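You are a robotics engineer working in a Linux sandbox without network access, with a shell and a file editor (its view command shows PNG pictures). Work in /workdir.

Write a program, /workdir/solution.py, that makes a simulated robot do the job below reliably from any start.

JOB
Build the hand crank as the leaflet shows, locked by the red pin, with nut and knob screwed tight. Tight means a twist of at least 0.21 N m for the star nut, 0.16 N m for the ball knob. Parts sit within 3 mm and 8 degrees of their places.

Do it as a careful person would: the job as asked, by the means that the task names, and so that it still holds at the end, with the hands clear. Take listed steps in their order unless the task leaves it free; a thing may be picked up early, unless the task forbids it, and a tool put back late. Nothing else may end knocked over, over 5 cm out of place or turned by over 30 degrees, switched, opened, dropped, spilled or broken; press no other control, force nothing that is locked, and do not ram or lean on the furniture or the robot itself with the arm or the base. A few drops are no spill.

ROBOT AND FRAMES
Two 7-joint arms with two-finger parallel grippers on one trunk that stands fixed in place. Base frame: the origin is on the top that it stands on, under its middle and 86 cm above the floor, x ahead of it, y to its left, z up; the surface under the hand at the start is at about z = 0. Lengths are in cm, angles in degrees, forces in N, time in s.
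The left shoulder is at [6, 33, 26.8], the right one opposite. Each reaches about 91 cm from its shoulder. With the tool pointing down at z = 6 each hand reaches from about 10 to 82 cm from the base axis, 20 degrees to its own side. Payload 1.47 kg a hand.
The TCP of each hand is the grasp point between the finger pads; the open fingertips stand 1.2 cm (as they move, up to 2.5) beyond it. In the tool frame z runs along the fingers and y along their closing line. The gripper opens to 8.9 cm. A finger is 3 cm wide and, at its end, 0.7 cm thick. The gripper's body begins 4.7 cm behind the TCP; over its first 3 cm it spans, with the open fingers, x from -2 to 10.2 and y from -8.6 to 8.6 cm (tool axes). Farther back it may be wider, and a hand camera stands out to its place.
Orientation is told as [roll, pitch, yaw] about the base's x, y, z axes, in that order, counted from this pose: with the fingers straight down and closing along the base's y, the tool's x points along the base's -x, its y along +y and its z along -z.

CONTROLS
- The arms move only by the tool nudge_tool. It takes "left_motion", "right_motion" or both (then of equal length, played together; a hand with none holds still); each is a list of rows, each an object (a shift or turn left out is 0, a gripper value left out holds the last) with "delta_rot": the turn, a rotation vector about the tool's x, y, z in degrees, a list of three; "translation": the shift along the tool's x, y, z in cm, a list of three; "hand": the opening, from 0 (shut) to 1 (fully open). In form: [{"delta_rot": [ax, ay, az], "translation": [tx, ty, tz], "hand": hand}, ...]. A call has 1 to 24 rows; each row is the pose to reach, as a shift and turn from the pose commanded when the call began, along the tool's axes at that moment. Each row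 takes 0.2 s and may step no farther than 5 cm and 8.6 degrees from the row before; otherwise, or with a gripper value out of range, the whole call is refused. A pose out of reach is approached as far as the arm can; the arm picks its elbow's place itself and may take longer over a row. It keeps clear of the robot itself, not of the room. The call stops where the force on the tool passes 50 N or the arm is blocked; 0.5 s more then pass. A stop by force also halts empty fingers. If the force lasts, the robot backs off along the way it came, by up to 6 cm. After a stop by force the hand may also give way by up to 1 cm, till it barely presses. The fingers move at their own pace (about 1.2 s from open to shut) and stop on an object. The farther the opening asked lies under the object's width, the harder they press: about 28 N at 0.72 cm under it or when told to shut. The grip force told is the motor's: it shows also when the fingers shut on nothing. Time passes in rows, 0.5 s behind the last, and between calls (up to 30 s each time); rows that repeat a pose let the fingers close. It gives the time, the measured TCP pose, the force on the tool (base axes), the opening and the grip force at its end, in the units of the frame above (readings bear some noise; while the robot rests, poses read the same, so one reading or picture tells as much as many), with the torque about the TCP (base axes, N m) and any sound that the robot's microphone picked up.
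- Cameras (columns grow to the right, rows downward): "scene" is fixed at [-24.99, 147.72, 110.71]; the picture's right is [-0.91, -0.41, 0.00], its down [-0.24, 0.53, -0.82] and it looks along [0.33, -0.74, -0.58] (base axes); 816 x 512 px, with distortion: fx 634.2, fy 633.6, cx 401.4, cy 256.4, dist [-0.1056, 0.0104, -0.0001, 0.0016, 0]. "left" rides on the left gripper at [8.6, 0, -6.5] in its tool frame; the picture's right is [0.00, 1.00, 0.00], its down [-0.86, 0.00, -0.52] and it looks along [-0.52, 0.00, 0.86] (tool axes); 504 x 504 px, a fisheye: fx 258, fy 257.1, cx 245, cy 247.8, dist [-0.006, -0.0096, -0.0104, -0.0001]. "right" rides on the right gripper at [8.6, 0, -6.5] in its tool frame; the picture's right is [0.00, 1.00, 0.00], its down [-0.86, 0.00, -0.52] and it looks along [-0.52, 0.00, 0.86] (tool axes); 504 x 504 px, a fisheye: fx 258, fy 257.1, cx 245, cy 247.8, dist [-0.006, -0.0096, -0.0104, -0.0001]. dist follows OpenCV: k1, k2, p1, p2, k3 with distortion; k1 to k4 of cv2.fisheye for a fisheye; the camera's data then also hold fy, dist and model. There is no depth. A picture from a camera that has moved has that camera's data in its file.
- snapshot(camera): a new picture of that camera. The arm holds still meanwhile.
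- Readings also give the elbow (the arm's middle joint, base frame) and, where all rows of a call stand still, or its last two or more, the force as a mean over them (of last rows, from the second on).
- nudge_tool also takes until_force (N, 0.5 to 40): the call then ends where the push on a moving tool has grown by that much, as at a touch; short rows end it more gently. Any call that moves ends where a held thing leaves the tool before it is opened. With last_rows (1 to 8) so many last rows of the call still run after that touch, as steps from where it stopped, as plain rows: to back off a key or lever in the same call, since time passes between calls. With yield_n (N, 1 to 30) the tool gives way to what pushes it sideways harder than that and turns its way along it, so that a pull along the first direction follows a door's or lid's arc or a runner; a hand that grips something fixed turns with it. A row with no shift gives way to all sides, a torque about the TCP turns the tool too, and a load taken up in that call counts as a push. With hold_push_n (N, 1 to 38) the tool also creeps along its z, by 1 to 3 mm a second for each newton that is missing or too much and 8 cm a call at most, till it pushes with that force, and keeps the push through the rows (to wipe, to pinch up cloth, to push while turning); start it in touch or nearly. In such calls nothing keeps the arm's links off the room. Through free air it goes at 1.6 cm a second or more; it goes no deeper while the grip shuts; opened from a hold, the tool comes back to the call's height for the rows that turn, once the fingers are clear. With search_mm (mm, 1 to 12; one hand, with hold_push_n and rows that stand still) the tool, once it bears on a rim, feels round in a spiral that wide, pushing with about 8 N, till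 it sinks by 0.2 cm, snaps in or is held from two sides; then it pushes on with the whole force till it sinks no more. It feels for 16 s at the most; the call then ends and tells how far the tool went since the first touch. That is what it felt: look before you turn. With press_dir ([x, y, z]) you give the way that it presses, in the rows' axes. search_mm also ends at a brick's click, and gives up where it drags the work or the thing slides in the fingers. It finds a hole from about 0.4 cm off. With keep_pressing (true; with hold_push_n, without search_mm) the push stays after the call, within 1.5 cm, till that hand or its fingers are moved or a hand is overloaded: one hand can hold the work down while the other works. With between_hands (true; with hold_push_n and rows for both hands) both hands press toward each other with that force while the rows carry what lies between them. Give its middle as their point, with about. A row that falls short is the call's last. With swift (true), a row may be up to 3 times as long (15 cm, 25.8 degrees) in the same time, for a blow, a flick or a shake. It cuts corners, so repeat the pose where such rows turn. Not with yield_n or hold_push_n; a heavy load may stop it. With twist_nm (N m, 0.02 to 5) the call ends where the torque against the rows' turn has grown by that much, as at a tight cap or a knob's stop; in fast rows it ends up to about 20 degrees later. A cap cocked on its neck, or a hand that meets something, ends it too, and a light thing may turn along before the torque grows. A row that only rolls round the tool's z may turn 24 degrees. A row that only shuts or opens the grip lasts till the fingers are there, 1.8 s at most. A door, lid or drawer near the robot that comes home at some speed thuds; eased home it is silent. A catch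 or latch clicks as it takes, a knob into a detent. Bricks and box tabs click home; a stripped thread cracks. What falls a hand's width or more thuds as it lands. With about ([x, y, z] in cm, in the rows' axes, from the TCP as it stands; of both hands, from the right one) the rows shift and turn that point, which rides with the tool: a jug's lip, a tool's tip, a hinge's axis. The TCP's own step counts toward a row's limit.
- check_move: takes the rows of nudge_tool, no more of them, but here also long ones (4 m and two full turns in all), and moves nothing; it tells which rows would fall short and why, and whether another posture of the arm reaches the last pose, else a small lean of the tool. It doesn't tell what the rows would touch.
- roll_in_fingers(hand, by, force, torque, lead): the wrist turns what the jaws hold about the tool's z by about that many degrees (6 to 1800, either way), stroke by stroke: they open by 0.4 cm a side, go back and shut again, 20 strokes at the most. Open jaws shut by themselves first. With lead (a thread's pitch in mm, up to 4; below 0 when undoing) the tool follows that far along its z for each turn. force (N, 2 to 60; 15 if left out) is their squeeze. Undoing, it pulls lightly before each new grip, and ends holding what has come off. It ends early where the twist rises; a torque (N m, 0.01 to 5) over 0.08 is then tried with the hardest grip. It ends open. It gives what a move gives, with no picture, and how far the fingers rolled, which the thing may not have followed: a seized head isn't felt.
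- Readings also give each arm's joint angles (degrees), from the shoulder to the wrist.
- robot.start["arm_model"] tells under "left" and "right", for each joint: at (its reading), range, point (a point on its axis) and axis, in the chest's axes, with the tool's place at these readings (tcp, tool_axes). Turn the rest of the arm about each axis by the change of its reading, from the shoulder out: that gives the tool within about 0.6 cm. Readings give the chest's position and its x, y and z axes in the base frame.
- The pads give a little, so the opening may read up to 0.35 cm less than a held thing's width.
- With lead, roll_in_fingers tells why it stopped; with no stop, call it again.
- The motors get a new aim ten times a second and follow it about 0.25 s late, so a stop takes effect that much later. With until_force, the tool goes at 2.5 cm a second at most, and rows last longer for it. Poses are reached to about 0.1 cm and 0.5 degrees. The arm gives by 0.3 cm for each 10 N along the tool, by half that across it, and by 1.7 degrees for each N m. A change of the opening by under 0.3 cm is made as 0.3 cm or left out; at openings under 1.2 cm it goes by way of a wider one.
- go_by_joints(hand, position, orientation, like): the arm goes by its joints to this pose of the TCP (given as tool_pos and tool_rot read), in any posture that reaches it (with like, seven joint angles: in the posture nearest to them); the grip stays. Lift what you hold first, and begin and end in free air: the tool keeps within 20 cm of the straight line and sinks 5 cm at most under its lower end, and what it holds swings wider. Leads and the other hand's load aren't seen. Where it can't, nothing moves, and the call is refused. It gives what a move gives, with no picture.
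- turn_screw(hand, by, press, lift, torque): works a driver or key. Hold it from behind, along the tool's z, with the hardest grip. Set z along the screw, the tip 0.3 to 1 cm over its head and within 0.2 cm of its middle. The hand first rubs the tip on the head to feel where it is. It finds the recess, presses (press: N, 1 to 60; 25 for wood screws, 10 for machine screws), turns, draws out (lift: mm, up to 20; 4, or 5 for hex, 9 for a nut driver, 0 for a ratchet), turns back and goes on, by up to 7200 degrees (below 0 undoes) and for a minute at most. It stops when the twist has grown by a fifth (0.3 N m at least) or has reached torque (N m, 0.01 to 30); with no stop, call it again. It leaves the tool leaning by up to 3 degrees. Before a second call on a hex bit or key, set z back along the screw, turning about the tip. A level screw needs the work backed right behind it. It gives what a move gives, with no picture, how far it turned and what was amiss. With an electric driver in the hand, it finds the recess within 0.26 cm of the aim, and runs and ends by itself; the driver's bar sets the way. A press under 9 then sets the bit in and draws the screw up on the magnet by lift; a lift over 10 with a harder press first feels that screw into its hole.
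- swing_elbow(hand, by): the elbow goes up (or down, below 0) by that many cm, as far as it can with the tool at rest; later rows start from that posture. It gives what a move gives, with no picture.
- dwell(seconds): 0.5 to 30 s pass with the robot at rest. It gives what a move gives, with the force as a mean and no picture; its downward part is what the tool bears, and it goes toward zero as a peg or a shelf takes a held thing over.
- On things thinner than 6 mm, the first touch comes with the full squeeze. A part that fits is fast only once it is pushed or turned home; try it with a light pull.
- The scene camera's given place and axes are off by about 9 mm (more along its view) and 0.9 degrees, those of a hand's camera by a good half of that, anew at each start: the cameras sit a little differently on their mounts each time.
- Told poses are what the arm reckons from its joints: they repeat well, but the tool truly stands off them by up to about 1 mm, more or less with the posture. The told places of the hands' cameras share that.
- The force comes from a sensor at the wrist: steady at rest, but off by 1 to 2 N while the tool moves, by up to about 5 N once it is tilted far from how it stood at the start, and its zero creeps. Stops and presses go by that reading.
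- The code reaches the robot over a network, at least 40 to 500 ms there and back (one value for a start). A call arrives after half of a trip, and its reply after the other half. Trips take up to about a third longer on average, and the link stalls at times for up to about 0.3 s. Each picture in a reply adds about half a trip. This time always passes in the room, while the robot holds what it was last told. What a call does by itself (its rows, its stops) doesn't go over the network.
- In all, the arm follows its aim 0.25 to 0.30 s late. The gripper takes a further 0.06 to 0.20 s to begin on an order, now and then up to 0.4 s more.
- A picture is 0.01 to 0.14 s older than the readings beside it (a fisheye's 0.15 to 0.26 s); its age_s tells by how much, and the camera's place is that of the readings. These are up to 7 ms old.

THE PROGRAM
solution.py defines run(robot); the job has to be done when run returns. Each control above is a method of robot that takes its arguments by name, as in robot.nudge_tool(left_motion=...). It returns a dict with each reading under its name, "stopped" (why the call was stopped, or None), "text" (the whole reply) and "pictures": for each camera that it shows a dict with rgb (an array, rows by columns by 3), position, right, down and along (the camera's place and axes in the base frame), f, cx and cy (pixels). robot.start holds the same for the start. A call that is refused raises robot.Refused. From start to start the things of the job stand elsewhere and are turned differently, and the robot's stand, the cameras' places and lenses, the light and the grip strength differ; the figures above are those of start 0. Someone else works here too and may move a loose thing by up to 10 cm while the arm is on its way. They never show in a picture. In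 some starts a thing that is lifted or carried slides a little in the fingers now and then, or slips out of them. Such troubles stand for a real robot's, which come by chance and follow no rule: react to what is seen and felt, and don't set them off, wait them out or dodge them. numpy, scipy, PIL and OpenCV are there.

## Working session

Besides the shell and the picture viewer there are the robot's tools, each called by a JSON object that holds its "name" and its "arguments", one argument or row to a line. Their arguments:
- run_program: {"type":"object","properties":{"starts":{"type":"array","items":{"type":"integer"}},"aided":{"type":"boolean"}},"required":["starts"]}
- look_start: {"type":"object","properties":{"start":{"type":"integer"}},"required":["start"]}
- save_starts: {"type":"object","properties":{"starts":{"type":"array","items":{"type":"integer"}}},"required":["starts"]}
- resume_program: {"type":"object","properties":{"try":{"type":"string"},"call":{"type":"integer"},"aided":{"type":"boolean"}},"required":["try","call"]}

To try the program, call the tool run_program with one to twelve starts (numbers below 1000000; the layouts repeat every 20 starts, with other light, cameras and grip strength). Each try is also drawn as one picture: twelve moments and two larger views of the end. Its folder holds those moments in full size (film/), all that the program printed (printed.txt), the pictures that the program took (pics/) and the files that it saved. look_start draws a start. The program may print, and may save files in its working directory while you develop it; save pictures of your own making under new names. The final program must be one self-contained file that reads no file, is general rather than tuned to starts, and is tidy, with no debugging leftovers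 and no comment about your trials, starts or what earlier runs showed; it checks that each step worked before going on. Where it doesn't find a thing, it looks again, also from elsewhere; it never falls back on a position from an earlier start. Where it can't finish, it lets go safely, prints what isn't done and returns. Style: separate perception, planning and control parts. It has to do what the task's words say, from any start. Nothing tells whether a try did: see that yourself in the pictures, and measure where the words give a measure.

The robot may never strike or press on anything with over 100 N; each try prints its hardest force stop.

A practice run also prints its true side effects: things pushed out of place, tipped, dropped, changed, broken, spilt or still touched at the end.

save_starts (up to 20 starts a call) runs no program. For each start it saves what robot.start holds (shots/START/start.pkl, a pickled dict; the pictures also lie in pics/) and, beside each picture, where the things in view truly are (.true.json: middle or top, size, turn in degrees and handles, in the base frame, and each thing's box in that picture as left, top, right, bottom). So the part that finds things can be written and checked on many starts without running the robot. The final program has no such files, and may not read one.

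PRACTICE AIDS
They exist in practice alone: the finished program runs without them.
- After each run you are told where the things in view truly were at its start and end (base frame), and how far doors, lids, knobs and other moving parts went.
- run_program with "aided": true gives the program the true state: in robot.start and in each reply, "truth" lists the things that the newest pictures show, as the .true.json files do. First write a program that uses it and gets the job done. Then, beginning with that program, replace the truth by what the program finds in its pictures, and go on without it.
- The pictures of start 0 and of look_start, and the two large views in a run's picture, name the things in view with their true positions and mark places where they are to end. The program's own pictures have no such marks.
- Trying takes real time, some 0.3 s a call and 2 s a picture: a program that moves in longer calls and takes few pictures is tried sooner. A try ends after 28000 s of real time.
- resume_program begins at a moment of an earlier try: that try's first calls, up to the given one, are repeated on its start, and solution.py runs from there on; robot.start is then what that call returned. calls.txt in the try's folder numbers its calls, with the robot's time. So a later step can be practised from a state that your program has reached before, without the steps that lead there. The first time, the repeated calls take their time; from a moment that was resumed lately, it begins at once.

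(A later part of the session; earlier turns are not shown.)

```bash
cd /workdir/dev; cat src/c_perception.py | head -420
```

```text
# =============================================================================
# Perception
# =============================================================================

# Each colour is a stroke in the plane of log(red / green) and log(blue / green), counted from the
# colour of the wood: its two ends, its width, and the range of its log brightness.
COLOURS = {
    "blue": ((-0.62, 0.76), (-0.33, 0.55), 0.16, (-2.0, 1.0)),
    "grey": ((-0.26, 0.29), (-0.15, 0.17), 0.08, (-0.8, 2.0)),
    "black": ((-0.22, 0.28), (-0.08, 0.05), 0.12, (-4.0, -0.45)),
    "red": ((0.35, 0.2), (0.9, 0.05), 0.16, (-2.0, 1.0)),
    "orange": ((0.28, -0.03), (0.55, -0.75), 0.1, (-2.0, 1.0)),
    "bronze": ((0.15, -0.19), (0.28, -0.42), 0.07, (-0.8, 1.0)),
    "brass": ((0.01, -0.29), (0.15, -1.1), 0.12, (-2.0, 1.5)),
}


class View:
    """A picture of the hand's fisheye camera, with the hand's pose and opening at that time."""

    def __init__(self, picture, tool, gap):
        self.rgb, self.tool, self.gap = picture["rgb"], tool, gap
        self.told = Pose(picture["position"], np.stack([picture["right"], picture["down"], picture["along"]], 1))
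        self.camera = self.told
        self.focal, self.middle = np.array([picture["f"], picture["fy"]]), np.array([picture["cx"], picture["cy"]])
        self.bulge = np.r_[picture["dist"][3::-1], 1.0]
        light = self.rgb.astype(np.float32)
        self.tone = cv2.GaussianBlur(light / np.median(light[100:300, 130:370]), (0, 0), 0.6)
        logs = np.log(cv2.GaussianBlur(light, (0, 0), 1.0) + 4)
        logs -= np.median(logs[60:280, 130:370].reshape(-1, 3), 0)
        self.hue, self.brightness = logs[..., ::2] - logs[..., 1:2], logs.mean(-1)
        self.likenesses = {}

    def likeness(self, colour):
        """How much each pixel looks like the colour, from 0 to 1."""
        if colour not in self.likenesses:
            first, last, width, (darkest, brightest) = COLOURS[colour]
            stroke, hue = np.subtract(last, first), self.hue - first
            off = np.linalg.norm(hue - np.clip(hue @ stroke / (stroke @ stroke), 0, 1)[..., None] * stroke, axis=-1)
            lit = np.clip(np.minimum(self.brightness - darkest, brightest - self.brightness) / 0.3 + 0.5, 0, 1)
            self.likenesses[colour] = np.float32(np.clip(2 - off / width / 0.75, 0, 1) * lit)
        return self.likenesses[colour]

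    def unhidden(self):
        """1 in the pixels that show the room, 0 in those that show the hand or nothing."""
        pixels = np.stack(np.meshgrid(*(np.arange(2, size, 4) for size in self.rgb.shape[1::-1])), -1)
        seen = self.shows(self.camera.at(self.rays(pixels.reshape(-1, 2)) * 30)).reshape(pixels.shape[:2])
        return cv2.resize(cv2.erode(np.float32(seen), np.ones((3, 3))), self.rgb.shape[1::-1])

    def project(self, points):
        local = (points - self.camera.p) @ self.camera.R
        radius = np.hypot(local[..., 0], local[..., 1]) + 1e-9
        angle = np.minimum(np.arctan2(radius, local[..., 2]), 1.3)
        return self.middle + self.focal * local[..., :2] * (angle * np.polyval(self.bulge, angle ** 2) / radius)[..., None]

    def rays(self, pixels):
        """Unit rays through the pixels, in the camera's own axes."""
        plane = (pixels - self.middle) / self.focal
        bent = angle = np.linalg.norm(plane, axis=-1, keepdims=True) + 1e-9
        for _ in range(6):
            angle = bent / np.polyval(self.bulge, angle ** 2)
        return np.concatenate([plane / bent * np.sin(angle), np.cos(angle)], -1)

    def sample(self, image, pixels):
        """The image at an array of pixels."""
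        rows = pixels.reshape(-1, pixels.shape[-2], 2).astype(np.float32)
        return cv2.remap(image, rows, None, cv2.INTER_LINEAR).reshape(pixels.shape[:-1] + image.shape[2:])

    def shows(self, points, things=()):
        """Which points lie in the picture, hidden neither by the hand nor by things (solid, pose)."""
        pixels = self.project(points)
        seen = ((np.linalg.norm(pixels - self.middle, axis=1) < 260) & (pixels.min(1) > 6)
                & (pixels < np.array(self.rgb.shape[1::-1]) - 7).all(1))
        tool = self.tool.inverse()
        eye, ends = tool.at(self.camera.p), tool.at(points)
        lengths = np.linalg.norm(ends - eye, axis=1)
        path = eye + unit(ends - eye)[:, None] * np.minimum(np.arange(4, 15, 0.35), lengths[:, None])[..., None]
        seen &= (np.minimum(finger_distance(path, self.gap, 1.8), palm_distance(path)) > 0).all(1)
        back = unit(self.camera.p - points)
        for solid, pose in things:
            offset = pose.at(solid.centre) - points
            near = np.flatnonzero(seen & (np.linalg.norm(np.cross(offset, back), axis=1) < solid.reach))
            middle = (offset[near] * back[near]).sum(1, keepdims=True)
            steps = np.maximum(middle + np.arange(-solid.reach, solid.reach, 0.2), 0.05)
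            path = pose.inverse().at(points[near, None] + back[near, None] * steps[..., None])
            seen[near] = (solid.stuff(path) == BORE).all(1)
        return seen


def calibrate(views, height):
    """The pose of the camera in its told frame, from surface marks seen at different turns of the hand.

    Turns about the upright tool can't tell how high the camera sits; that is left to a touch.
    """
    sift, matcher, marks, pairs = cv2.SIFT_create(contrastThreshold=0.008), cv2.BFMatcher(), [], []
    span = np.arange(-26, 26, 1 / 12)
    for view in views:
        under = (view.camera.p + view.tool.p)[:2] / 2
        ground = np.stack([*np.meshgrid(span + under[0], span + under[1]), np.full((len(span),) * 2, height)], -1)
        plan = cv2.cvtColor(view.sample(view.rgb, view.project(ground)), cv2.COLOR_RGB2GRAY)
        keys, traits = sift.detectAndCompute(plan, None)
        spots = np.c_[np.array([key.pt for key in keys]) / 12 + span[0] + under, np.full(len(keys), height)]
        clear = view.shows(spots)
        marks.append((spots[clear], traits[clear], view.rays(view.project(spots[clear]))))
    for (i, a), (j, b) in itertools.combinations(enumerate(marks), 2):
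        for best, second in matcher.knnMatch(a[1], b[1], k=2):
            if (best.distance < 0.7 * second.distance
                    and np.linalg.norm(a[0][best.queryIdx] - b[0][best.trainIdx]) < 4):
                pairs.append([i, j, *a[2][best.queryIdx], *b[2][best.trainIdx]])
    if len(pairs) < 60:
        raise Trouble("too few marks were seen to calibrate the hand camera")
    pairs = np.array(pairs)
    first, second = pairs[:, :2].T.astype(int)

    pixels_per_cm = views[0].focal[0] / np.mean([view.told.p[2] - height for view in views])

    level = (views[0].told.R.T @ views[0].tool.R)[:, :2]

    def misses(x):
        cameras = [view.told @ Pose(level @ x[:2], turn(x[2:])) for view in views]
        places, axes = np.array([c.p for c in cameras]), np.array([c.R for c in cameras])
        a = np.einsum("nij,nj->ni", axes[first], pairs[:, 2:5])
        b = np.einsum("nij,nj->ni", axes[second], pairs[:, 5:8])
        apart = ((places[second] - places[first]) * unit(np.cross(a, b))).sum(1)
        return np.r_[apart * pixels_per_cm, x / 0.5]

    x = least_squares(misses, np.zeros(5), loss="cauchy", f_scale=0.7).x
    return Pose(level @ x[:2], turn(x[2:]))


class Outline:
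    """A part's visible edges in some views, matched to the edges in the pictures."""

    CLEAR_EDGE = 0.09       # change of tone per pixel that counts as a full edge

    def __init__(self, part, pose, views, others=(), axes=np.eye(3)):
        solid, self.pivot, self.axes, self.samples = part.solid, UP * part.grip, axes, []
        for view in views:
            rows = solid.contours(pose.inverse().at(view.camera.p))
            rows = rows[np.unique(view.project(pose.at(rows[:, 0])) // 1.6 @ [1, 1000], return_index=True)[1]]
            rows = rows[view.shows(pose.at(rows[:, 0] + 0.14 * rows[:, 2]), [(solid, pose), *others])]
            if len(rows) >= 12:
                self.samples.append((view, rows[:, 0], rows[:, 1]))

    def displaced(self, pose, change):
        """The pose shifted along the axes, and turned about them at the part's grip."""
        return pose.turned(self.axes @ change[3:], pose.at(self.pivot)).shifted(self.axes @ change[:3])

    def profiles(self, pose, reach):
        """Edge strength across each sample in half pixels, and how the sample moves with the pose."""
        offsets = np.arange(-reach - 0.5, reach + 0.6, 0.5)
        strengths, motions = [], []
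        for view, points, tangents in self.samples:
            pixels = view.project(pose.at(points))
            along = unit(view.project(pose.at(points + 0.02 * tangents)) - pixels)
            across = along[:, ::-1] * [1, -1]
            lines = pixels[:, None] + across[:, None] * offsets[:, None]
            tone = sum(view.sample(view.tone, lines + along[:, None] * side) for side in (-1, 0, 1)) / 3
            slope = (tone[:, 2:] - tone[:, :-2]) / (tone.mean((1, 2), keepdims=True) + 0.25)
            grey = slope.mean(-1, keepdims=True)
            strengths.append(np.sqrt(grey[..., 0] ** 2 + 2 * ((slope - grey) ** 2).sum(-1)))
            motions.append(np.stack([((view.project(self.displaced(pose, step).at(points)) - pixels) * across).sum(1)
                                     for step in np.eye(6) * 0.01], 1) / 0.01)
        return offsets[1:-1], np.vstack(strengths), np.vstack(motions)

    def slide(self, pose, spread):
        """The best of many poses within the spread."""
        offsets, strength, motion = self.profiles(pose, 14)
        gain = cv2.GaussianBlur(np.minimum(strength / self.CLEAR_EDGE, 1), (9, 1), 1.8)
        gain -= gain.mean(1, keepdims=True)
        pick = slice(None, None, len(gain) // 400 + 1)
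        gain, motion = gain[pick], motion[pick]
        random, best = np.random.default_rng(0), np.zeros(6)
        for scale in (1.0, 0.4):
            trials = best + random.normal(size=(1200, 6)) * spread * scale * random.random((1200, 1)) ** 0.3
            trials[0] = best
            columns = np.clip(np.round((trials @ motion.T - offsets[0]) * 2).astype(int), 0, len(offsets) - 1)
            merit = gain[np.arange(len(gain)), columns].mean(1)
            best = trials[np.argmax(merit - 0.008 * ((trials / (spread + 1e-9)) ** 2).sum(1))]
        return self.displaced(pose, best)

    def snap(self, pose, start, spread, width):
        """One least-squares step towards the edges within about width pixels, held to start by the spread."""
        offsets, strength, motion = self.profiles(pose, 4)
        inner = strength[:, 1:-1]
        peaks = (inner >= strength[:, :-2]) & (inner > strength[:, 2:])
        merit = peaks * np.sqrt(inner / self.CLEAR_EDGE) * np.exp(-0.5 * (offsets[1:-1] / width) ** 2)
        rows, column = np.arange(len(merit)), merit.argmax(1)
        left, top, right = (strength[rows, column + step] for step in range(3))
        misses = offsets[column + 1] + np.clip(0.25 * (right - left) / (2 * top - left - right + 1e-9), -0.25, 0.25)
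        weights = np.minimum(top / self.CLEAR_EDGE, 1) ** 2 * (merit[rows, column] > 0)
        drift = np.ravel([pose.at(self.pivot) - start.at(self.pivot), turn_vector(pose.R @ start.R.T)] @ self.axes)
        stiffness, change = 1 / (spread + 1e-4) ** 2, np.zeros(6)
        for _ in range(4):
            weighted = motion.T * weights / (1 + ((misses - motion @ change) / (0.5 * width)) ** 2) * 0.5
            change = np.linalg.solve(weighted @ motion + np.diag(stiffness), weighted @ misses - stiffness * drift)
        return self.displaced(pose, change)

    def matches(self, pose):
        """How well each sample lies on an edge, from 0 to 1: one that stands out, and at its crest."""
        offsets, strength, _ = self.profiles(pose, 4)
        on, crest = (strength[:, np.abs(offsets) <= reach].max(1) for reach in (0.5, 2.0))
        height = (on - np.percentile(strength, 30, axis=1)) / self.CLEAR_EDGE
        return np.clip(height / 0.6, 0, 1) * np.clip(2.5 * on / (crest + 1e-9) - 1.25, 0, 1)


def fit(part, start, views, spread, others=(), axes=np.eye(3)):
    """The pose near start whose edges match the pictures best, and that match.

    The spread tells how far the part may shift along and turn about the three axes.
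    """
    spread = np.array(spread, float)
    outline = Outline(part, start, views, others, axes)
    if not outline.samples:
        return start, 0.0
    pose = outline.slide(start, spread)
    outline = Outline(part, pose, views, others, axes)
    if not outline.samples:
        return start, 0.0
    for width in (2.5, 2.0, 1.5, 1.2, 1.0):
        pose = outline.snap(pose, start, spread, width)
    return pose, float(outline.matches(pose).mean())


def colour_match(part, poses, views, stuffs=(MAIN,)):
    """For each pose, the share of the part that has the right colour in the pictures."""
    shares = []
    for stuff in stuffs:
        colour = {MAIN: part.colour, METAL: "grey", DARK: "black"}[stuff]
        points = np.array([pose.at(part.solid.cores[stuff]) for pose in poses])
        right = seen = 0.0
        for view in views:
            pixels = view.project(points)
            unhidden = view.sample(view.unhidden, pixels)
            right, seen = right + (view.sample(view.likeness(colour), pixels) * unhidden).sum(1), seen + unhidden.sum(1)
        shares.append(right / (seen + 5))
    return np.average(shares, 0, [part.solid.bulk[stuff] for stuff in stuffs])


def colour_spots(part, views, low, high, count=4):
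    """The places in a box at which several views show a patch of the part's colour and size."""
    grid = np.stack(np.meshgrid(*(np.arange(a, b, 0.5) for a, b in zip(low, high)), indexing="ij"), -1)
    votes = voters = 0.0
    for view in views:
        pixels, ranges = view.project(grid), np.linalg.norm(grid - view.camera.p, axis=-1)
        likeness, sizes = view.likeness(part.colour) * view.unhidden, view.focal[0] * part.patch / ranges
        weight, patch = view.sample(view.unhidden, pixels) * np.minimum(30 / ranges, 1) ** 2, 0.0
        for size in 4 * 1.5 ** np.arange(7):
            share = np.maximum(1 - np.abs(np.log(sizes / size)) / math.log(1.5), 0)
            if share.any():
                inner, outer = (cv2.GaussianBlur(likeness, (0, 0), size * scale) for scale in (0.6, 1.4))
                patch = patch + share * view.sample(inner - outer, pixels)
        votes, voters = votes + weight * patch, voters + weight
    score, spots = votes / (voters + 1.0), []
    while len(spots) < count and score.max() > 0.04:
        spots.append(grid.reshape(-1, 3)[score.argmax()])
        score[np.linalg.norm((grid - spots[-1]) * [1, 1, 0.4], axis=-1) < 2.0] = 0
    return spots


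def colour_climb(part, pose, views):
    """The pose nearby, at the same tilt, at which the part's colours match best."""
    random, centre = np.random.default_rng(0), part.solid.centre
    for scale in (1.0, 0.6, 0.3):
        steps = random.normal(size=(80, 4)) * [0.5, 0.5, 0.2, 5.0] * scale
        trials = [pose] + [pose.turned(UP * step[3], pose.at(centre)).shifted(step[:3]) for step in steps]
        pose = trials[np.argmax(colour_match(part, trials, views, list(part.solid.cores)))]
    return pose


def attitudes(part, rest):
    """The turns at which the part may lie with this (roll, pitch)."""
    roll, pitch = rest
    if roll == 0 and pitch % 180 == 0:
        return [turn(UP * yaw) @ turn(EY * pitch) for yaw in np.arange(0, part.period or 1, 10)]
    spins = np.arange(0, part.period, 15) if 0 < part.period < 360 else [0]
    return [turn(UP * yaw) @ turn(EY * pitch) @ turn(EX * roll) @ turn(UP * spin)
            for yaw in np.arange(0, 360, 15) for spin in spins]


def leeway(part, shift, lift, lean, spin):
    """A spread for a fit; an upright round part has no spin to tell."""
    return [shift, shift, lift, lean, lean, spin if part.period or lean > 6 else 0.0]


@dataclass
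class Finding:
    """A pose in which a part may lie."""
    pose: Pose = None
    sure: float = 0.0
    edges: int = 0          # how many samples of its edges the pictures show

    @property
    def upright(self):
        return self.pose is not None and self.pose.tilt < 0.1

    def rank(self):
        """For a choice between places. An upright pose has fewer ways to fit, so it gets a little in advance."""
        return self.sure + 0.04 * self.upright

    def evidence(self):
        """For a choice between attitudes at one place, where the one that explains more edges wins."""
        return (self.rank() - 0.4) * self.edges


class Scene:
    """What is known of the work: the poses of the mount and the parts, kept up from pictures."""

    def __init__(self, views):
        self.mounting = calibrate(views, BOARD_THICKNESS)
        self.poses, self.stands, self.fitted = {}, [], []
        self.correct(views)
        level = BOARD_THICKNESS + BAR_TOP
        mount = self._find(MOUNT, views, colour_spots(MOUNT, views, [10, -20, level - 1.5], [55, 70, level + 1.6]))
        if mount.sure < MOUNT.sure:
            raise Trouble("the mount was not seen")
        self.poses[MOUNT] = mount.pose

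    @property
    def mount(self):
        return self.poses[MOUNT]

    @property
    def board(self):
        return self.mount.p[2]

    def correct(self, views):
        for view in views:
            view.camera = view.told @ self.mounting

    def set_board(self, height, views):
        """Takes the felt height of the board; what the pictures got wrong is the camera's height."""
        self.mounting = self.mounting.shifted(views[0].told.R.T @ UP * (height - self.board))
        self.correct(views)
        self.poses[MOUNT] = self.mount.at_height(height)
        self.track_mount(views)
        self.stands.append((MOUNT.stand, self.mount))

    def things(self, *without):
        """All that stands about, as (solid, pose)."""
        return [(part.solid, pose) for part, pose in self.poses.items() if part not in without] + self.stands

    def on_seat(self, part, pose):
        """Whether the part, so posed, is on its way down to its seat."""
        offset = seat_pose(part, self.poses).inverse().at(pose.p)
        return np.hypot(*offset[:2]) < 0.6 and -0.6 < offset[2] < part.entry - 0.2 and pose.tilt < 25

    def at_home(self, part, felt=False):
        """Whether the part was last seen sitting in its place; a touch that felt it there tells its height best."""
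        seat, pose = seat_pose(part, self.poses), self.poses[part]
        offset = seat.inverse().at(pose.p)
        centred = part is not STEEL or np.hypot(*offset[:2]) < 0.13    # no other part has play on its seat
        return centred and offset[2] < (0.5 if felt else 0.25) and angle_between(pose.axis, seat.axis) < 7

    def track_mount(self, views, *load):
        """Follows the mount, which has some play in its frame, and with it all that is on it."""
        for shift in (0.15, 0.6):
            pose, match = fit(MOUNT, self.mount, views, leeway(MOUNT, shift, 0, 0, 4 * shift),
                              [*self.things(MOUNT), *load])
            if match > 0.65:
                change = pose @ self.mount.inverse()
                self.poses.update({MOUNT: pose} | {part: change @ self.poses[part] for part in self.fitted})
                return True
        return False

    def track_arm(self, views, *load):
        """Follows the crank arm as it turns on the spindle, and droops over the edge of the sprocket's hub."""
        others, last = [*self.things(ARM), *load], self.poses[ARM]
        droop = math.asin(-last.R[2, 0])
        hub = Pose(self.mount.at(UP * (ARM.seat + SPROCKET_HUB * abs(droop))),
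                   turn(UP * last.yaw) @ turn(EY * math.degrees(droop)))
        for turns in ([0], np.arange(-180, 180, 8)):
            poses = [hub.turned(UP * yaw) for yaw in turns]
            start = poses[np.argmax(colour_match(ARM, poses, views))]
            pose, match = fit(ARM, start, views, [0.04, 0.04, 0, 0, 1.0, 4.0], others, start.R)
            if match > 0.65:
                self.poses[ARM] = pose
                return True
        return False

    def confirm(self, part, views, shift=0.3):
        """Fits a part anew where it was last seen. False if it is no longer there."""
        last = self.poses[part]
        free = last.tilt > 0.1
        pose, edges = fit(part, last, views, leeway(part, shift, 0.03 * free, 3.0 * free, 4.0), self.things(part))
        if self._judge(part, pose, edges, views) < part.sure:
            return False
        self.poses[part] = pose
        return True

    def inspect(self, part, views):
        """Looks for a part on its seat or on the way down to it. False if it is not there."""
        seat, others = seat_pose(part, self.poses), self.things(part)
        spins = np.arange(0, part.period, 20) if part is NUT else [0]
        fits = [fit(part, seat @ Pose.upright(UP * height, spin), views, leeway(part, 0.1, 0.3, 3.0, 8.0), others)
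                for height in np.arange(0, part.entry, 0.6) for spin in spins]
        pose, edges = max(fits, key=lambda found: found[1])
        pose, edges = fit(part, pose, views, leeway(part, 0.1, 0.2, 3.0, 3.0), others)
        if self._judge(part, pose, edges, views) < part.sure:
            return False
        if part is not ARM and angle_between(pose.axis, seat.axis) < 6:
            pose = Pose(pose.p, align(pose.axis, seat.axis) @ pose.R)
        if part in (BRONZE, STEEL) and pose.p[2] < seat.p[2] + 0.45:
            pose = pose.at_height(seat.p[2])    # a washer's two rims look alike, so its height is told no finer
        self.poses[part] = pose
        return True

    def locate(self, part, views, dropped=False):
        """Looks for a loose part on and round the board. False if it is not seen."""
        self.poses.pop(part, None)
        corners = self.mount.at([[x, y, 0] for x, _ in BOARD_CORNERS for _, y in BOARD_CORNERS])
        low, high = corners.min(0) - [8, 12, 0], corners.max(0) + [2, 12, 0]
        spot = part.spots[0][1]
        places = colour_spots(part, views, low + UP * (spot - 0.5), high + UP * (spot + part.raised + 0.6))
        best = self._find(part, views, places)
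        if dropped or best.sure < part.sure + 0.15:
            places = colour_spots(part, views, low - UP * BOARD_THICKNESS, high + UP * (spot + 8)) + places
            best = self._find(part, views, places, part.fallen)
```

```bash
cd /workdir/dev; sed -n 420,520p src/c_perception.py; cat src/d_planning.py
```

```text
            best = self._find(part, views, places, part.fallen)
        if best.sure < part.sure + 0.15 and part is STEEL:      # its colour doesn't stand out on the mount's plate
            places = self.mount.at([[x, y, 1.0] for x in np.arange(-3, 14, 1.2) for y in (-3.0, 3.0)])
            best = max(best, self._find(part, views, places), key=Finding.rank)
        if best.sure < part.sure:
            return False
        self.stands += self._new_stand(part, best.pose)
        self.poses[part] = best.pose
        return True

    def in_hand(self, part, hold, view, slid=False):
        """The part's pose in the tool's frame as one picture shows it, and how well that matches."""
        spread, others = [0.3, 0.08, 0.3, 1.0, 5.0, 3.0 if part.period else 0.0], self.things(part)
        changes = [(0, 0, 0)] + [(0.6, 0, 0), (-0.6, 0, 0), (0, 0.6, 0), (0, 0, 14), (0, 0, -14)] * slid
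        fits = [fit(part, view.tool @ hold.turned(EY * swing, hold.at(UP * part.grip)).shifted([x, 0, z]),
                    [view], spread, others, view.tool.R) for x, z, swing in changes]
        pose, match = max(fits, key=lambda found: found[1] + 0.06 * (found is fits[0]))
        return view.tool.inverse() @ pose, match

    def _new_stand(self, part, pose):
        """The part's stand as a list of (solid, pose), if that is not known yet and the part is posed as on it."""
        unknown = part.stand and not any(solid is part.stand for solid, _ in self.stands)
        if unknown and pose.tilt < 0.1 and abs(pose.p[2] - self.board - part.raised) < 0.35:
            return [(part.stand, Pose(pose.at_height(self.board + part.raised).p, self.mount.R))]
        return []

    def _judge(self, part, pose, edges, views):
        """How sure it is that the part lies so: by its edges, its colour, and the room that is there for it."""
        taken = inside(pose.at(part.solid.cores[MAIN]), self.things(part)).mean()
        return edges * min(colour_match(part, [pose], views)[0] / 0.35, 1) * np.clip(1.6 - 2 * taken, 0, 1)

    def _rested(self, part, pose, others):
        """The pose let down or raised onto what lies under it, or None if it hangs in the air."""
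        points = pose.at(part.solid.skin)
        gap = (points[:, 2] - floor_under(points, self.mount)).min()
        drops = np.arange(-0.4, 0.5, 0.04)
        sunk = inside(points - UP * drops[:, None, None], others).sum(1)
        touching = drops[sunk > sunk[0] + 2]
        if touching.size and pose.tilt < 0.1:
            gap = min(gap, touching[0] - 0.02)
        if gap < 0.4:
            return pose.shifted(-UP * gap)
        return pose if touching.size else None

    def _refine(self, part, pose, views):
        """The Finding nearby in which the part rests as the pictures show it."""
        others, fallen = self.things(part), pose.tilt > 0.1
        pose, _ = fit(part, pose, views, leeway(part, 0.4, 0.4, 10.0 * fallen, 8.0), others)
        if part is not MOUNT:
            others += self._new_stand(part, pose)
        pose, edges = fit(part, pose, views, leeway(part, 0.2, 0.2, 8.0 * fallen, 4.0), others)
        rested = pose if part is MOUNT else self._rested(part, pose, others)
        if rested is None:
            edges *= 0.7
        elif rested is not pose:
            pose, edges = fit(part, rested, views, leeway(part, 0.1, 0.0, 1.5 * fallen, 2.0), others)
        count = sum(len(points) for _, points, _ in Outline(part, pose, views, others).samples)
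        return Finding(pose, self._judge(part, pose, edges, views), count)

    def _find_at(self, part, views, place, fallen):
        """The best Finding with a patch of the part's colour at this place, upright or fallen."""
        found = []
        for rest in [(0, 0), *fallen]:
            poses = [Pose(place - axes @ [x, 0, z], axes) for axes in attitudes(part, rest) for x, z in part.spots]
            ranking = np.argsort(-colour_match(part, poses, views, list(part.solid.cores)))
            for pose in [poses[index] for index in ranking[:6 if any(rest) else 3]]:
                found.append(self._refine(part, colour_climb(part, pose, views) if part is ARM else pose, views))
        best = max(found, key=Finding.evidence)
        return max(best, self._refine(part, best.pose, views), key=Finding.evidence)

    def _find(self, part, views, places, fallen=()):
        """The best Finding at any of the places."""
        found, tried = [Finding()], []
        for place in places:
            near = sorted((view for view in views if view.shows(place[None])[0]),
                          key=lambda view: np.linalg.norm(view.camera.p - place))[:4]
            if len(near) > 1 and all(np.linalg.norm(place - other) > 0.8 for other in tried):
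                found.append(self._find_at(part, near, place, fallen))
                tried.append(place)
                if found[-1].sure > 0.8:
                    tried.extend(found[-1].pose.at(part.solid.skin))
        return max(found, key=Finding.rank)


# =============================================================================
# Planning
# =============================================================================

WORK_YAW = -90.0        # the middle of the left wrist's range, with the camera beside the work
CLEAR_LEVEL = 11.3      # over the board: what hangs no lower than this passes over all the work
OPEN_BY = 1.6           # the fingers come down this much wider than the part
LEANS = (0, 7, 10, 14, 22, 30, 40, 50, 60)

# Hand poses (x, y, z, yaw) from which the camera sees the board, and others for a second look.
LOOKOUTS = (
    ((32, 46, 26, -90), (32, 30, 26, -90), (32, 14, 26, -90), (32, -2, 26, -90),
     (30, 10, 22, -150), (32, 22, 24, -210), (32, 34, 22, -270), (28, 34, 22, -180)),
    ((30, 58, 24, -130), (39, 44, 22, -90), (39, 26, 22, -90), (39, 8, 22, -90),
     (34, -14, 24, -90), (24, 2, 21, -120), (25, 18, 21, -120), (27, 40, 21, -120)),
)
PARKED = Pose([34, -27, 31], tool_axes(60))


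def lookouts(group):
    return [Pose(place, tool_axes(yaw)) for *place, yaw in group]


def seat_lookouts(seat, mount):
    """Two hand poses from which the camera sees a seat, from steeply above and at a slant."""
    over = Pose(seat.p, tool_axes(mount.yaw)).at_height(mount.p[2] + 16.2)
    return [over.shifted(mount.R[:, 0] * ahead) for ahead in (4.0, -6.0)]


def route(start, wrist, goals, shoulder, step, swing):
    """Poses from start through the goals, turning the way for which the last joint, now at wrist, has room."""
    poses = []
    for goal in goals:
        yaw = wrap(tool_yaw(goal.R) - tool_yaw(start.R))
        wrist += yaw - wrap(bearing(goal.at(WRIST) - shoulder) - bearing(start.at(WRIST) - shoulder))
        yaw, wrist = yaw + wrap(wrist) - wrist, wrap(wrist)
        lean = turn_vector(start.R.T @ turn(UP * -yaw) @ goal.R)
        count = math.ceil(max(np.linalg.norm(goal.p - start.p) / step, (abs(yaw) + np.linalg.norm(lean)) / swing, 1))
        poses += [Pose(start.p + (goal.p - start.p) * s, turn(UP * yaw * s) @ start.R @ turn(lean * s))
                  for s in np.arange(1, count + 1) / count]
        start = goal
    return poses


def overpass(start, goal, board, shoulder, load=()):
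    """Poses from over start to over goal on which the hand, with the load's points, clears the work.

    A hand that leans far is stood upright for the way, so that its wrist keeps clear of the shoulder.
    """
    def upright(pose):
        out = flat(pose.p - shoulder)
        place = pose.p + unit(out) * max(21.0 - np.linalg.norm(out), 0)
        return [Pose(place, tool_axes(tool_yaw(pose.R)))] * (angle_between(pose.axis, -UP) > 16)

    poses = [start, *upright(start), *upright(goal), goal]
    points = np.vstack([finger_corners(0.0), BODY_CORNERS, *load])
    level = board + CLEAR_LEVEL - min((points @ pose.R[2]).min() for pose in poses)
    return [pose.at_height(max(level, pose.p[2])) for pose in poses]


def hold_lean(hold):
    """The angle between the fingers and the axis of the part that they hold."""
    return 180.0 - hold.tilt


def squared(part, hold):
    """The hold as closed fingers leave it: square to their pads."""
    axes = align(hold.axis, hold.axis * [1, 0, 1]) @ hold.R
    if 0 < part.period < 360:
        axes = axes @ turn(UP * wrap(bearing(axes[1]) - 90.0, part.period))
    return Pose(hold.at(UP * part.grip) - axes[:, 2] * part.grip, axes)


def holds(part, pose, mount):
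    """The ways to grip a part that lies so, each as the part's pose in the tool's frame."""
    if pose.tilt > 8 and part.period in (0, 360):
        level = bearing(pose.R.T @ np.cross(UP, pose.axis))
        azimuths = level + np.arange(0, 360, 15)
    else:
        azimuths = 90.0 + np.arange(0, 360, part.period if 0 < part.period < 360 else 15)
    for azimuth in azimuths:
        closing = pose.R @ turn(UP * azimuth) @ EX
        if abs(closing[2]) > 0.5:
            continue
        down = unit(closing * closing[2] - UP)
        along = unit(closing * (closing @ pose.axis) - pose.axis)
        leaning = [turn(closing * lean * side) @ down for lean in LEANS for side in (-1, 1) if lean or side > 0]
        for approach in leaning + [along] * (0.1 < angle_between(along, down) < 60):
            lean = angle_between(approach, -pose.axis)
            depth = part.depth - min(1.2 * math.sin(math.radians(lean)), part.depth - 0.12)
            tool = Pose(pose.at(UP * part.grip) + approach * (depth - finger_length(part.width)),
                        np.stack([np.cross(closing, approach), closing, approach], 1))
            tips = tool.at(finger_corners(part.width))
            sunk = max((floor_under(tips, mount) + 0.05 - tips[:, 2]).max(), 0.0)
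            if sunk * -approach[2] < depth + 0.05:
                yield tool.shifted(UP * sunk).inverse() @ pose


def spins(part, pose):
    """The pose in all the turns about its axis that are as good."""
    first, step = {SPROCKET: (0, 90), ARM: (0, 360), BUSHING: (15, 30)}.get(part, (0, 15))
    return [pose @ Pose.upright([0, 0, 0], spin) for spin in np.arange(first, 360, step)]


def both_ends(part, pose):
    """The poses by which a part may be told: a lying bushing is the same from either end."""
    if part is BUSHING and pose.tilt > 60:
        return [pose, pose.turned(pose.R[:, 0] * 180, pose.at(part.solid.centre))]
    return [pose]


@dataclass
class Transfer:
    origin: Pose        # where the part lies
    hold: Pose          # its pose in the tool's frame
    goal: Pose          # where it is to go


class Planner:
    """Chooses grips and places that keep the hand clear of the scene and within the arm's reach."""

    def __init__(self, scene, shoulder, reaches):
        self.scene, self.shoulder, self.reaches = scene, shoulder, reaches
        self.failed = []        # poses of the hand in which a grip went wrong

    def _points(self, *without):
        return np.vstack([pose.at(solid.skin) for solid, pose in self.scene.things(*without)])

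    def _clear(self, tool, gap, points, finger_room):
        """Whether the hand can come straight down to this pose."""
        corners, mount = tool.at(BODY_CORNERS), self.scene.mount
        if (np.linalg.norm(flat(tool.at(WRIST) - self.shoulder)) < 17.0 or room_behind(corners, mount).min() < 0
                or (corners[:, 2] - floor_under(corners, mount)).min() < 0.6):
            return False
        local = tool.inverse().at(np.vstack([points - UP * lift for lift in (0, 1.5, 4)]))
        return (finger_distance(local, gap).min() > finger_room
                and palm_distance(local).min() > 0.3 and camera_distance(local).min() > 0.6)

    def _effort(self, tool, yaw, per_degree):
        return abs(wrap(tool_yaw(tool.R) - yaw)) * per_degree + angle_between(tool.axis, -UP) * 0.2

    def _failures_like(self, grasp):
        return sum(np.linalg.norm(grasp.p - other.p) < 1.0 and np.linalg.norm(turn_vector(grasp.R.T @ other.R)) < 20
                   for other in self.failed)

    def transfer(self, part, start, goals):
        """The cheapest way to take a part from where it lies to one of the goals, or None."""
        scene, gap = self.scene, part.width + OPEN_BY
        around, lying = self._points(part), scene.poses[part]
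        room = -0.25 if scene.on_seat(part, lying) else 0.1
        options, verdicts = [], {}
        for pose in both_ends(part, lying):
            for hold in holds(part, pose, scene.mount):
                grasp = pose @ hold.inverse()
                effort = self._effort(grasp, WORK_YAW, 0.03) + hold_lean(hold) * 0.6 + self._failures_like(grasp) * 30
                options += [(effort + self._effort(goal @ hold.inverse(), scene.mount.yaw, 0.1),
                             Transfer(pose, hold, goal)) for goal in goals]

        def good(test, tool, *details):
            key = (test, *np.r_[tool.p * 2, tool.R.ravel() * 20].round())
            if key not in verdicts:
                verdicts[key] = test(tool, *details)
            return verdicts[key]

        def way_in(grasp):
            return [*overpass(start, grasp, scene.board, self.shoulder), grasp]

        def can_grip(grasp):
            return (self._clear(grasp, gap, around, room) and self._clear(grasp, gap, lying.at(part.solid.skin), -0.05)
                    and self.reaches(way_in(grasp)))

        def can_place(release, grasp, hold):
            onward = [*overpass(grasp, release, scene.board, self.shoulder, [hold.at(part.solid.skin)]), release]
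            return self._clear(release, part.width + 0.6, around, -0.25) and self.reaches(way_in(grasp) + onward)

        for _, plan in sorted(options, key=lambda option: option[0]):
            grasp = plan.origin @ plan.hold.inverse()
            if good(can_grip, grasp) and good(can_place, plan.goal @ plan.hold.inverse(), grasp, plan.hold):
                return plan
        return None

    def to_seat(self, part, start):
        """A transfer to the part's seat; one that is on its way down there already keeps its turn."""
        seat, pose = seat_pose(part, self.scene.poses), self.scene.poses[part]
        if self.scene.on_seat(part, pose):
            return self.transfer(part, start, [seat @ Pose.upright([0, 0, 0], (seat.inverse() @ pose).yaw)])
        return self.transfer(part, start, spins(part, seat))

    def to_better_rest(self, part, start):
        """A transfer that leaves the part on a free spot, as upright as can be."""
        pose = self.scene.poses[part]
        rests = [Pose(R=turn(EY * pitch) @ turn(EX * roll))
                 for roll, pitch in [(0, 0)] * (part is not PIN) + [*part.fallen] + [(0, 62)] * (part is NUT)]
        for rest in sorted((rest for rest in rests if rest.tilt < pose.tilt - 25), key=lambda rest: rest.tilt) + [pose]:
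            plan = self.transfer(part, start, self.rests(part, rest.R))
            if plan:
                return plan
        return None

    def free_place(self, part):
        """The spot on the board, within easy reach, that has most room round it."""
        mount, points = self.scene.mount, self._points(part)[::5]
        (left, near), (right, far) = np.array(BOARD_CORNERS) + [[7, 6], [-7, -8]]
        spots = mount.at([[x, y, 0] for x in np.arange(left, right) for y in np.arange(near, far)])
        room = np.linalg.norm((spots[:, None] - points)[..., :2], axis=-1).min(1)
        reach = np.linalg.norm((spots - self.shoulder)[:, :2], axis=-1)
        return spots[np.argmax(np.minimum(room, 9) + np.minimum(reach, 26))]

    def rests(self, part, axes):
        """The part lying with this tilt on a free spot, at each heading for which there is room."""
        spot, points = self.free_place(part), self._points(part)[::5]
        poses = []
        for yaw in np.arange(0, 360, 15):
            pose = Pose(R=turn(UP * yaw) @ axes)
            skin = pose.at(part.solid.skin)
            pose = pose.shifted(spot - [*pose.at(part.solid.centre)[:2], skin[:, 2].min()])
            if np.linalg.norm((pose.at(part.solid.skin)[::5, None] - points)[..., :2], axis=-1).min() > 0.8:
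                poses.append(pose)
        return poses
```

```bash
cd /workdir/dev; cat src/e_control.py; cat src/x_debug.py src/x_drop.py
```

```text
# =============================================================================
# Control
# =============================================================================

class Hand:
    """One arm: its readings, and moves given as poses in the base frame."""

    def __init__(self, robot, side):
        self.robot, self.side, self.reading = robot, side, robot.start
        self.shoulder = np.array(robot.start["arm_model"][side]["point"][0]) + robot.start["chest position"]
        self.aim = self.pose

    def _read(self, name):
        return np.array(self.reading[f"{self.side}_{name}"], float)

    @property
    def pose(self):
        axes = Rotation.from_euler("xyz", self._read("tool_rot"), degrees=True).as_matrix()
        return Pose(self._read("tool_pos"), axes @ FINGERS_DOWN)

    @property
    def force(self):
        steady = f"{self.side}_mean force" in self.reading
        return self._read("mean force" if steady else "contact_force")

    @property
    def twist(self):
        """The torque against a clockwise turn about the tool's z."""
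        return -float(self._read("wrist_torque") @ self.pose.axis)

    @property
    def gap(self):
        return float(self._read("finger_gap"))

    @property
    def wrist(self):
        return float(self._read("joint angles")[6])

    @property
    def outward(self):
        return unit(flat(self.aim.p - self.shoulder))

    def call(self, control, **arguments):
        """Runs a control of the robot that leaves the tool where it ends."""
        self.reading = getattr(self.robot, control)(**arguments)
        self.aim = self.pose
        if "left the tool" in (self.reading["stopped"] or ""):
            raise Slipped("it slipped out of the fingers")
        return self.reading

    def _rows(self, poses):
        steps = [self.aim.inverse() @ pose for pose in poses]
        return [{"translation": step.p.tolist(), "delta_rot": turn_vector(step.R).tolist()} for step in steps]

    def follow(self, poses, **options):
        """Goes through the poses, one a row. False if it was stopped on the way."""
        for first in range(0, len(poses), 20):
            batch = poses[first:first + 20]
            reply = self.call("nudge_tool", **{f"{self.side}_motion": self._rows(batch)}, **options)
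            if reply["stopped"] or "hold_push_n" in options:
                return not reply["stopped"]
            if "out of reach" in reply["text"]:
                raise Trouble("the arm fell short of a pose")
            self.aim = batch[-1]
        return True

    def line(self, goal, step):
        return route(self.aim, self.wrist, [goal], self.shoulder, step, 8.0)

    def move(self, goal, step=4.0):
        if not self.follow(self.line(goal, step)):
            raise Trouble(f"the hand was stopped on its way: {self.reading['stopped']}")

    def settle(self, goal, step=4.0):
        """A move through free air, repeated until little is left of its error."""
        self.move(goal, step)
        for _ in range(3):
            self.aim = self.pose
            if (np.linalg.norm(self.aim.p - goal.p) < 0.04
                    and np.linalg.norm(turn_vector(self.aim.R.T @ goal.R)) < 0.35):
                return
            self.move(goal)

    def feel(self, goal, step=0.1, force=3.0):
        """Creeps towards the goal. True if it touched something first."""
        poses = self.line(goal, step)
        return not self.follow(poses + poses[-1:] * 2, until_force=force)

    def nudge(self, offset=(0, 0, 0), rotation=(0, 0, 0), pivot=None):
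        """A small step from the aim, then a rest for steady readings."""
        poses = [self.aim.turned(np.multiply(rotation, s), pivot).shifted(np.multiply(offset, s))
                 for s in (0.5, 1, 1, 1)]
        return self.follow(poses)

    def reaches(self, goals):
        """Whether the arm could go through these poses."""
        rows = self._rows(route(self.aim, self.wrist, goals, self.shoulder, 100.0, 60.0))
        try:
            return "short" not in self.robot.check_move(**{f"{self.side}_motion": rows})["text"]
        except self.robot.Refused:
            return False

    def open(self, gap):
        aim = self.aim
        self.call("nudge_tool", **{f"{self.side}_motion": [{"hand": min(gap / FULL_GAP, 1.0)}]})
        self.aim = aim

    def shut(self):
        self.open(0.0)

    def picture(self):
        """The hand camera's picture; the hand first rests for as long as the picture lags."""
        self.follow([self.aim] * 2)
        return self.robot.snapshot(camera=self.side)["pictures"][self.side]


class Fitter:
    """Moves in which the hand, or the part in it, touches the work."""

    PUSHES = (30, 33, 36, 38, 44)       # the force of each further push on a part that sticks

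    def __init__(self, hand):
        self.hand = hand

    def _relief(self, force):
        """The sideways step that takes a sideways force off the tool."""
        return flat(force) * 0.04

    def _righting(self, axes):
        """The turn that takes most of a tilt away from the given axes out of the tool."""
        return flat(turn_vector(axes @ self.hand.pose.R.T)) * 0.7

    def find_hole(self, hold, goal, reach=3.0):
        """Feels round for the hole from its rim, then stands the part straight again."""
        hand = self.hand
        down = (hand.aim.R.T @ -goal.axis).tolist()
        hand.follow([hand.aim] * 2, hold_push_n=4, search_mm=reach, press_dir=down)
        part = hand.aim @ hold
        hand.nudge(rotation=turn_vector(goal.R @ part.R.T), pivot=part.p)

    def push(self, axes, pivot_depth, zero, floor, most):
        """Pushes straight down in short steps until the tool sinks no more or is at the floor.

        The arm gives outward as it pushes, so each step also goes a little inward.
        """
        hand, stalls = self.hand, 0
        for _ in range(45):
            force, before = hand.force - zero, hand.pose.p
            if stalls >= 2 or before[2] < floor:
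                return
            depth = min(0.2, (most - force[2]) * 0.04)
            hand.nudge(self._relief(force) - (UP + 0.4 * hand.outward) * depth,
                       self._righting(axes), before - UP * pivot_depth)
            stuck = before[2] - hand.pose.p[2] < 0.04 and (hand.force - zero)[2] > most - 7
            stalls = stalls + 1 if stuck else 0

    def wobble(self, angle, pivot_depth):
        """Rocks the pressed part round its axis, to work it past a catch."""
        start = self.hand.aim
        pivot = self.hand.pose.p - UP * pivot_depth
        poses = []
        for row in range(18):
            size, phase = angle * min(1, (row + 1) / 3, (17 - row) / 3), row * math.pi / 4
            poses.append(start.turned([size * math.cos(phase), size * math.sin(phase), 0], pivot))
        self.hand.follow(poses + [start] * 2)

    def unload(self, axes, pivot_depth, zero):
        """Eases the tool off until it bears on nothing."""
        hand = self.hand
        for _ in range(7):
            force = hand.force - zero
            if np.linalg.norm(force) < 2.0:
                break
            outward = hand.outward
            hand.nudge(force * 0.05 + (UP * (force @ outward) + outward * force[2]) * 0.03,
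                       self._righting(axes), hand.pose.p - UP * pivot_depth)
        hand.aim = hand.pose

    def press_home(self, axes, pivot_depth, zero, home):
        """Presses a tight part down until the tool is at the height home, or sinks no more."""
        hand, stalls = self.hand, 0
        for _ in range(16):
            before = hand.pose.p[2]
            self.push(axes, pivot_depth, zero, home - 0.6, self.PUSHES[stalls])
            stalls = 0 if hand.pose.p[2] < before - 0.2 else stalls + 1
            if hand.pose.p[2] < home + 0.2 or stalls == len(self.PUSHES):
                break
            self.wobble(3.0 + 0.6 * stalls, pivot_depth)
        self.unload(axes, pivot_depth, zero)

    def screw_down(self, part, start):
        """Turns the gripped part from the tool pose start until it is tight; gives the turns made."""
        hand, turns = self.hand, 0.0
        while turns < 9:
            reply = hand.call("roll_in_fingers", hand=hand.side, by=720, force=15,
                              torque=part.twist, lead=THREAD_PITCH * 10)
            turns += reply["fingers rolled"] / 360
            place = start.p + start.axis * THREAD_PITCH * min(turns, 7)
            hand.settle(Pose(place, align(hand.pose.axis, start.axis) @ hand.pose.R))
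            if reply["stopped"] or "stopped" in reply["text"]:
                break
        return turns

    def tighten(self, part):
        """Grips the part and twists it in small steps; gives the torque that it held."""
        hand = self.hand
        rest = hand.twist
        hand.shut()
        if abs(hand.gap - part.width) > 0.5:
            return 0.0
        turned = 0.0
        while turned < 25 and hand.twist - rest < part.twist:
            hand.nudge(rotation=hand.aim.axis * 1.0)
            turned += 1.0
        held = hand.twist - rest
        hand.nudge(rotation=hand.aim.axis * -1.0)
        return held



import pickle, time, traceback, sys
LOG = []
np.set_printoptions(precision=2, suppress=True, linewidth=170)
TRUE = {BRONZE: 'bronze thrust', BUSHING: 'brass bushing', SPROCKET: 'chain sprocket', ARM: 'crank arm', STEEL: 'steel top', NUT: 'star nut', PIN: 'lock pin', KNOB: 'ball knob', MOUNT: 'crank mount'}
CENTRE = {BRONZE: [0, 0, .2], BUSHING: [0, 0, 1.9], SPROCKET: [0, 0, 1.85], ARM: [5.8, 0, 1.25], STEEL: [0, 0, .15], NUT: [0, 0, .8], PIN: [0, 0, 3.4], KNOB: [0, 0, 2.07], MOUNT: [5, 0, 4.8]}
class D: b = None; truth = {}; f = open('dbg.txt', 'w')
def log(*a):
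    print('%4d' % D.b.hand.reading['clock'], *a, file=D.f, flush=True)
def show(part, pose):
    if pose is None: return None
    s = '%s t%.1f y%.1f' % (pose.at(CENTRE[part]), pose.tilt, pose.yaw if pose.tilt < 15 else bearing(pose.axis))
    t = D.truth.get(part)
    return s + (' TRUE d%s t%s y%s' % (pose.at(CENTRE[part]) - t['centre'], t['tilt'], t['yaw']) if t else '')
def after(cls, name, fn):
    old = getattr(cls, name)
    def new(self, *a, **k):
        t = time.process_time(); r = old(self, *a, **k); t = time.process_time() - t
        m = fn(self, r, *a)
        if m: log(name, *m, '(%.0fs)' % t if t > 3 else '')
        return r
    setattr(cls, name, new)
def _picture(self):
    self.follow([self.aim] * 2)
    r = self.robot.snapshot(camera=self.side); p = r['pictures'][self.side]
    D.truth = {part: t for part in TRUE for t in r.get('truth', []) if TRUE[part] in t['name']}
    f = sys._getframe(2); tag = f.f_code.co_name + '/' + f.f_back.f_code.co_name
    sc = D.b.scene
    LOG.append(dict(tag=tag, cam={k: v for k, v in p.items() if k != 'rgb'}, tool=(self.pose.p, self.pose.R), gap=self.gap, truth=r.get('truth', []), clock=self.reading['clock'],
                    part=getattr(D, 'part', None), scene=sc and dict(mounting=(sc.mounting.p, sc.mounting.R), poses={q.name: (P.p, P.R) for q, P in sc.poses.items()}, fitted=[q.name for q in sc.fitted], stands=[([q.name for q in TRUE if q.stand is s][0], P.p, P.R) for s, P in sc.stands]),
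                    load=D.b.load and dict(hold=(D.b.load.hold.p, D.b.load.hold.R), seen=(D.b.load.seen.p, D.b.load.seen.R))))
    return p
Hand.picture = _picture
_judge = Scene._judge
def judge(self, part, pose, edges, views):
    D.sure = _judge(self, part, pose, edges, views); D.edges = edges; return D.sure
Scene._judge = judge
after(Scene, '_find', lambda s, r, part, *a: (part.name, len(a), '%.2f' % r.sure, show(part, r.pose)))
after(Scene, 'confirm', lambda s, r, part, v, *a: len(v) == 1 and (part.name, r, '%.2f/%.2f' % (D.sure, D.edges), show(part, s.poses[part])))
after(Scene, 'inspect', lambda s, r, part, *a: (part.name, r, '%.2f/%.2f' % (D.sure, D.edges), r and (seat_pose(part, s.poses).inverse().at(s.poses[part].p), show(part, s.poses[part]))))
after(Scene, 'track_mount', lambda s, r, *a: (not r or D.truth) and (r, show(MOUNT, s.mount)))
after(Scene, 'track_arm', lambda s, r, *a: (r, show(ARM, s.poses[ARM])))
after(Scene, 'in_hand', lambda s, r, part, hold, *a: ('%.2f' % r[1], r[0].p - hold.p, turn_vector(r[0].R @ hold.R.T).round(1)))
after(Builder, 'feel_board', lambda s, r: ('%.2f seen %.2f' % (r, s.scene.board),))
after(Builder, 'check_hold', lambda s, r, v: (show(s.load.part, v.tool @ s.load.hold), s.hand.gap))
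after(Builder, 'lower', lambda s, r, goal: (r, '%.2f' % s.height_over(goal), goal.inverse().at((s.hand.pose @ s.load.hold).p)[:2], s.hand.force))
after(Builder, 'press', lambda s, r, goal, z: ('%.2f' % s.height_over(goal),))
after(Builder, 'align_arm', lambda s, r: r and (r,))
after(Fitter, 'find_hole', lambda s, r, hold, goal: (goal.inverse().at((s.hand.pose @ hold).p),))
after(Fitter, 'push', lambda s, r, *a: (s.hand.pose.p, s.hand.force, 'home %.2f' % (a[3] + .6)))
after(Fitter, 'screw_down', lambda s, r, *a: ('%.2f' % r, s.hand.reading['stopped']))
after(Fitter, 'tighten', lambda s, r, *a: ('%.2f' % r, s.hand.gap))
def _plan(s, r, part, *a):
    n, D.checks = D.checks, 0
    if not r: return (part.name, None, n)
    g, t = r.origin @ r.hold.inverse(), r.goal @ r.hold.inverse()
    return (part.name, 'lean %.0f grasp %s y%.0f l%.0f release y%.0f l%.0f checks %d' % (hold_lean(r.hold), g.p, tool_yaw(g.R), 180 - g.tilt, tool_yaw(t.R), 180 - t.tilt, n))
after(Planner, 'transfer', _plan)
D.checks = 0
after(Hand, 'reaches', lambda s, r, g: setattr(D, 'checks', D.checks + 1))
_attempt = Builder.attempt
def attempt(self, part):
    D.part = part.name; log('=====', part.name, 'pic', len(LOG))
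    try: return _attempt(self, part)
    except Trouble as e:
        log('TROUBLE', e, self.hand.pose.p, self.hand.gap, self.hand.reading['text'][:160] if 'short' in str(e) else ''); raise
Builder.attempt = attempt
_init = Builder.__init__
def init(self, robot): _init(self, robot); D.b = self
Builder.__init__ = init
_run = run
def run(robot):
    try: _run(robot)
    except Exception: print(traceback.format_exc()[-900:])
    finally: pickle.dump(LOG, open('log.pkl', 'wb'))


SALT = 1
CHANCE = {p: 0.55 for p in LEAFLET_ORDER}
Builder.ATTEMPTS = 7
_travel = Builder.travel
def travel(self, goal):
    h = self.hand
    if not hasattr(D, 'rng'):
        D.rng = np.random.default_rng(int(abs(self.robot.start['left_tool_pos'][0] * 100 + self.robot.start['right_tool_pos'][1] * 10000)) + SALT); D.done = set()
    if self.load and self.load.part not in D.done:
        part = self.load.part; D.done.add(part)
        if D.rng.random() < CHANCE[part]:
            *way, over = self.way_to(goal)
            for pose in way: h.move(pose, 1.5)
            poses = h.line(over, 2.5); f = D.rng.random(); k = int(f * len(poses))
            rows = h._rows((poses + poses[-1:] * 3)[:k + 3][:24])
            for r in rows[max(k - 1, 0):]: r['hand'] = (part.width + 0.5) / FULL_GAP
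            try: h.call('nudge_tool', left_motion=rows)
            except Slipped: pass
            h.shut(); self.robot.dwell(seconds=1.5)
            t = [t for t in self.robot.snapshot(camera='scene').get('truth', []) if TRUE[part] in t['name']]
            log('DROPPED', part.name, 'f %.2f' % f, t and (t[0]['centre'], t[0]['tilt'], t[0]['yaw']), 'mount', self.scene.mount.p)
            raise Slipped('dropped')
    return _travel(self, goal)
Builder.travel = travel
```

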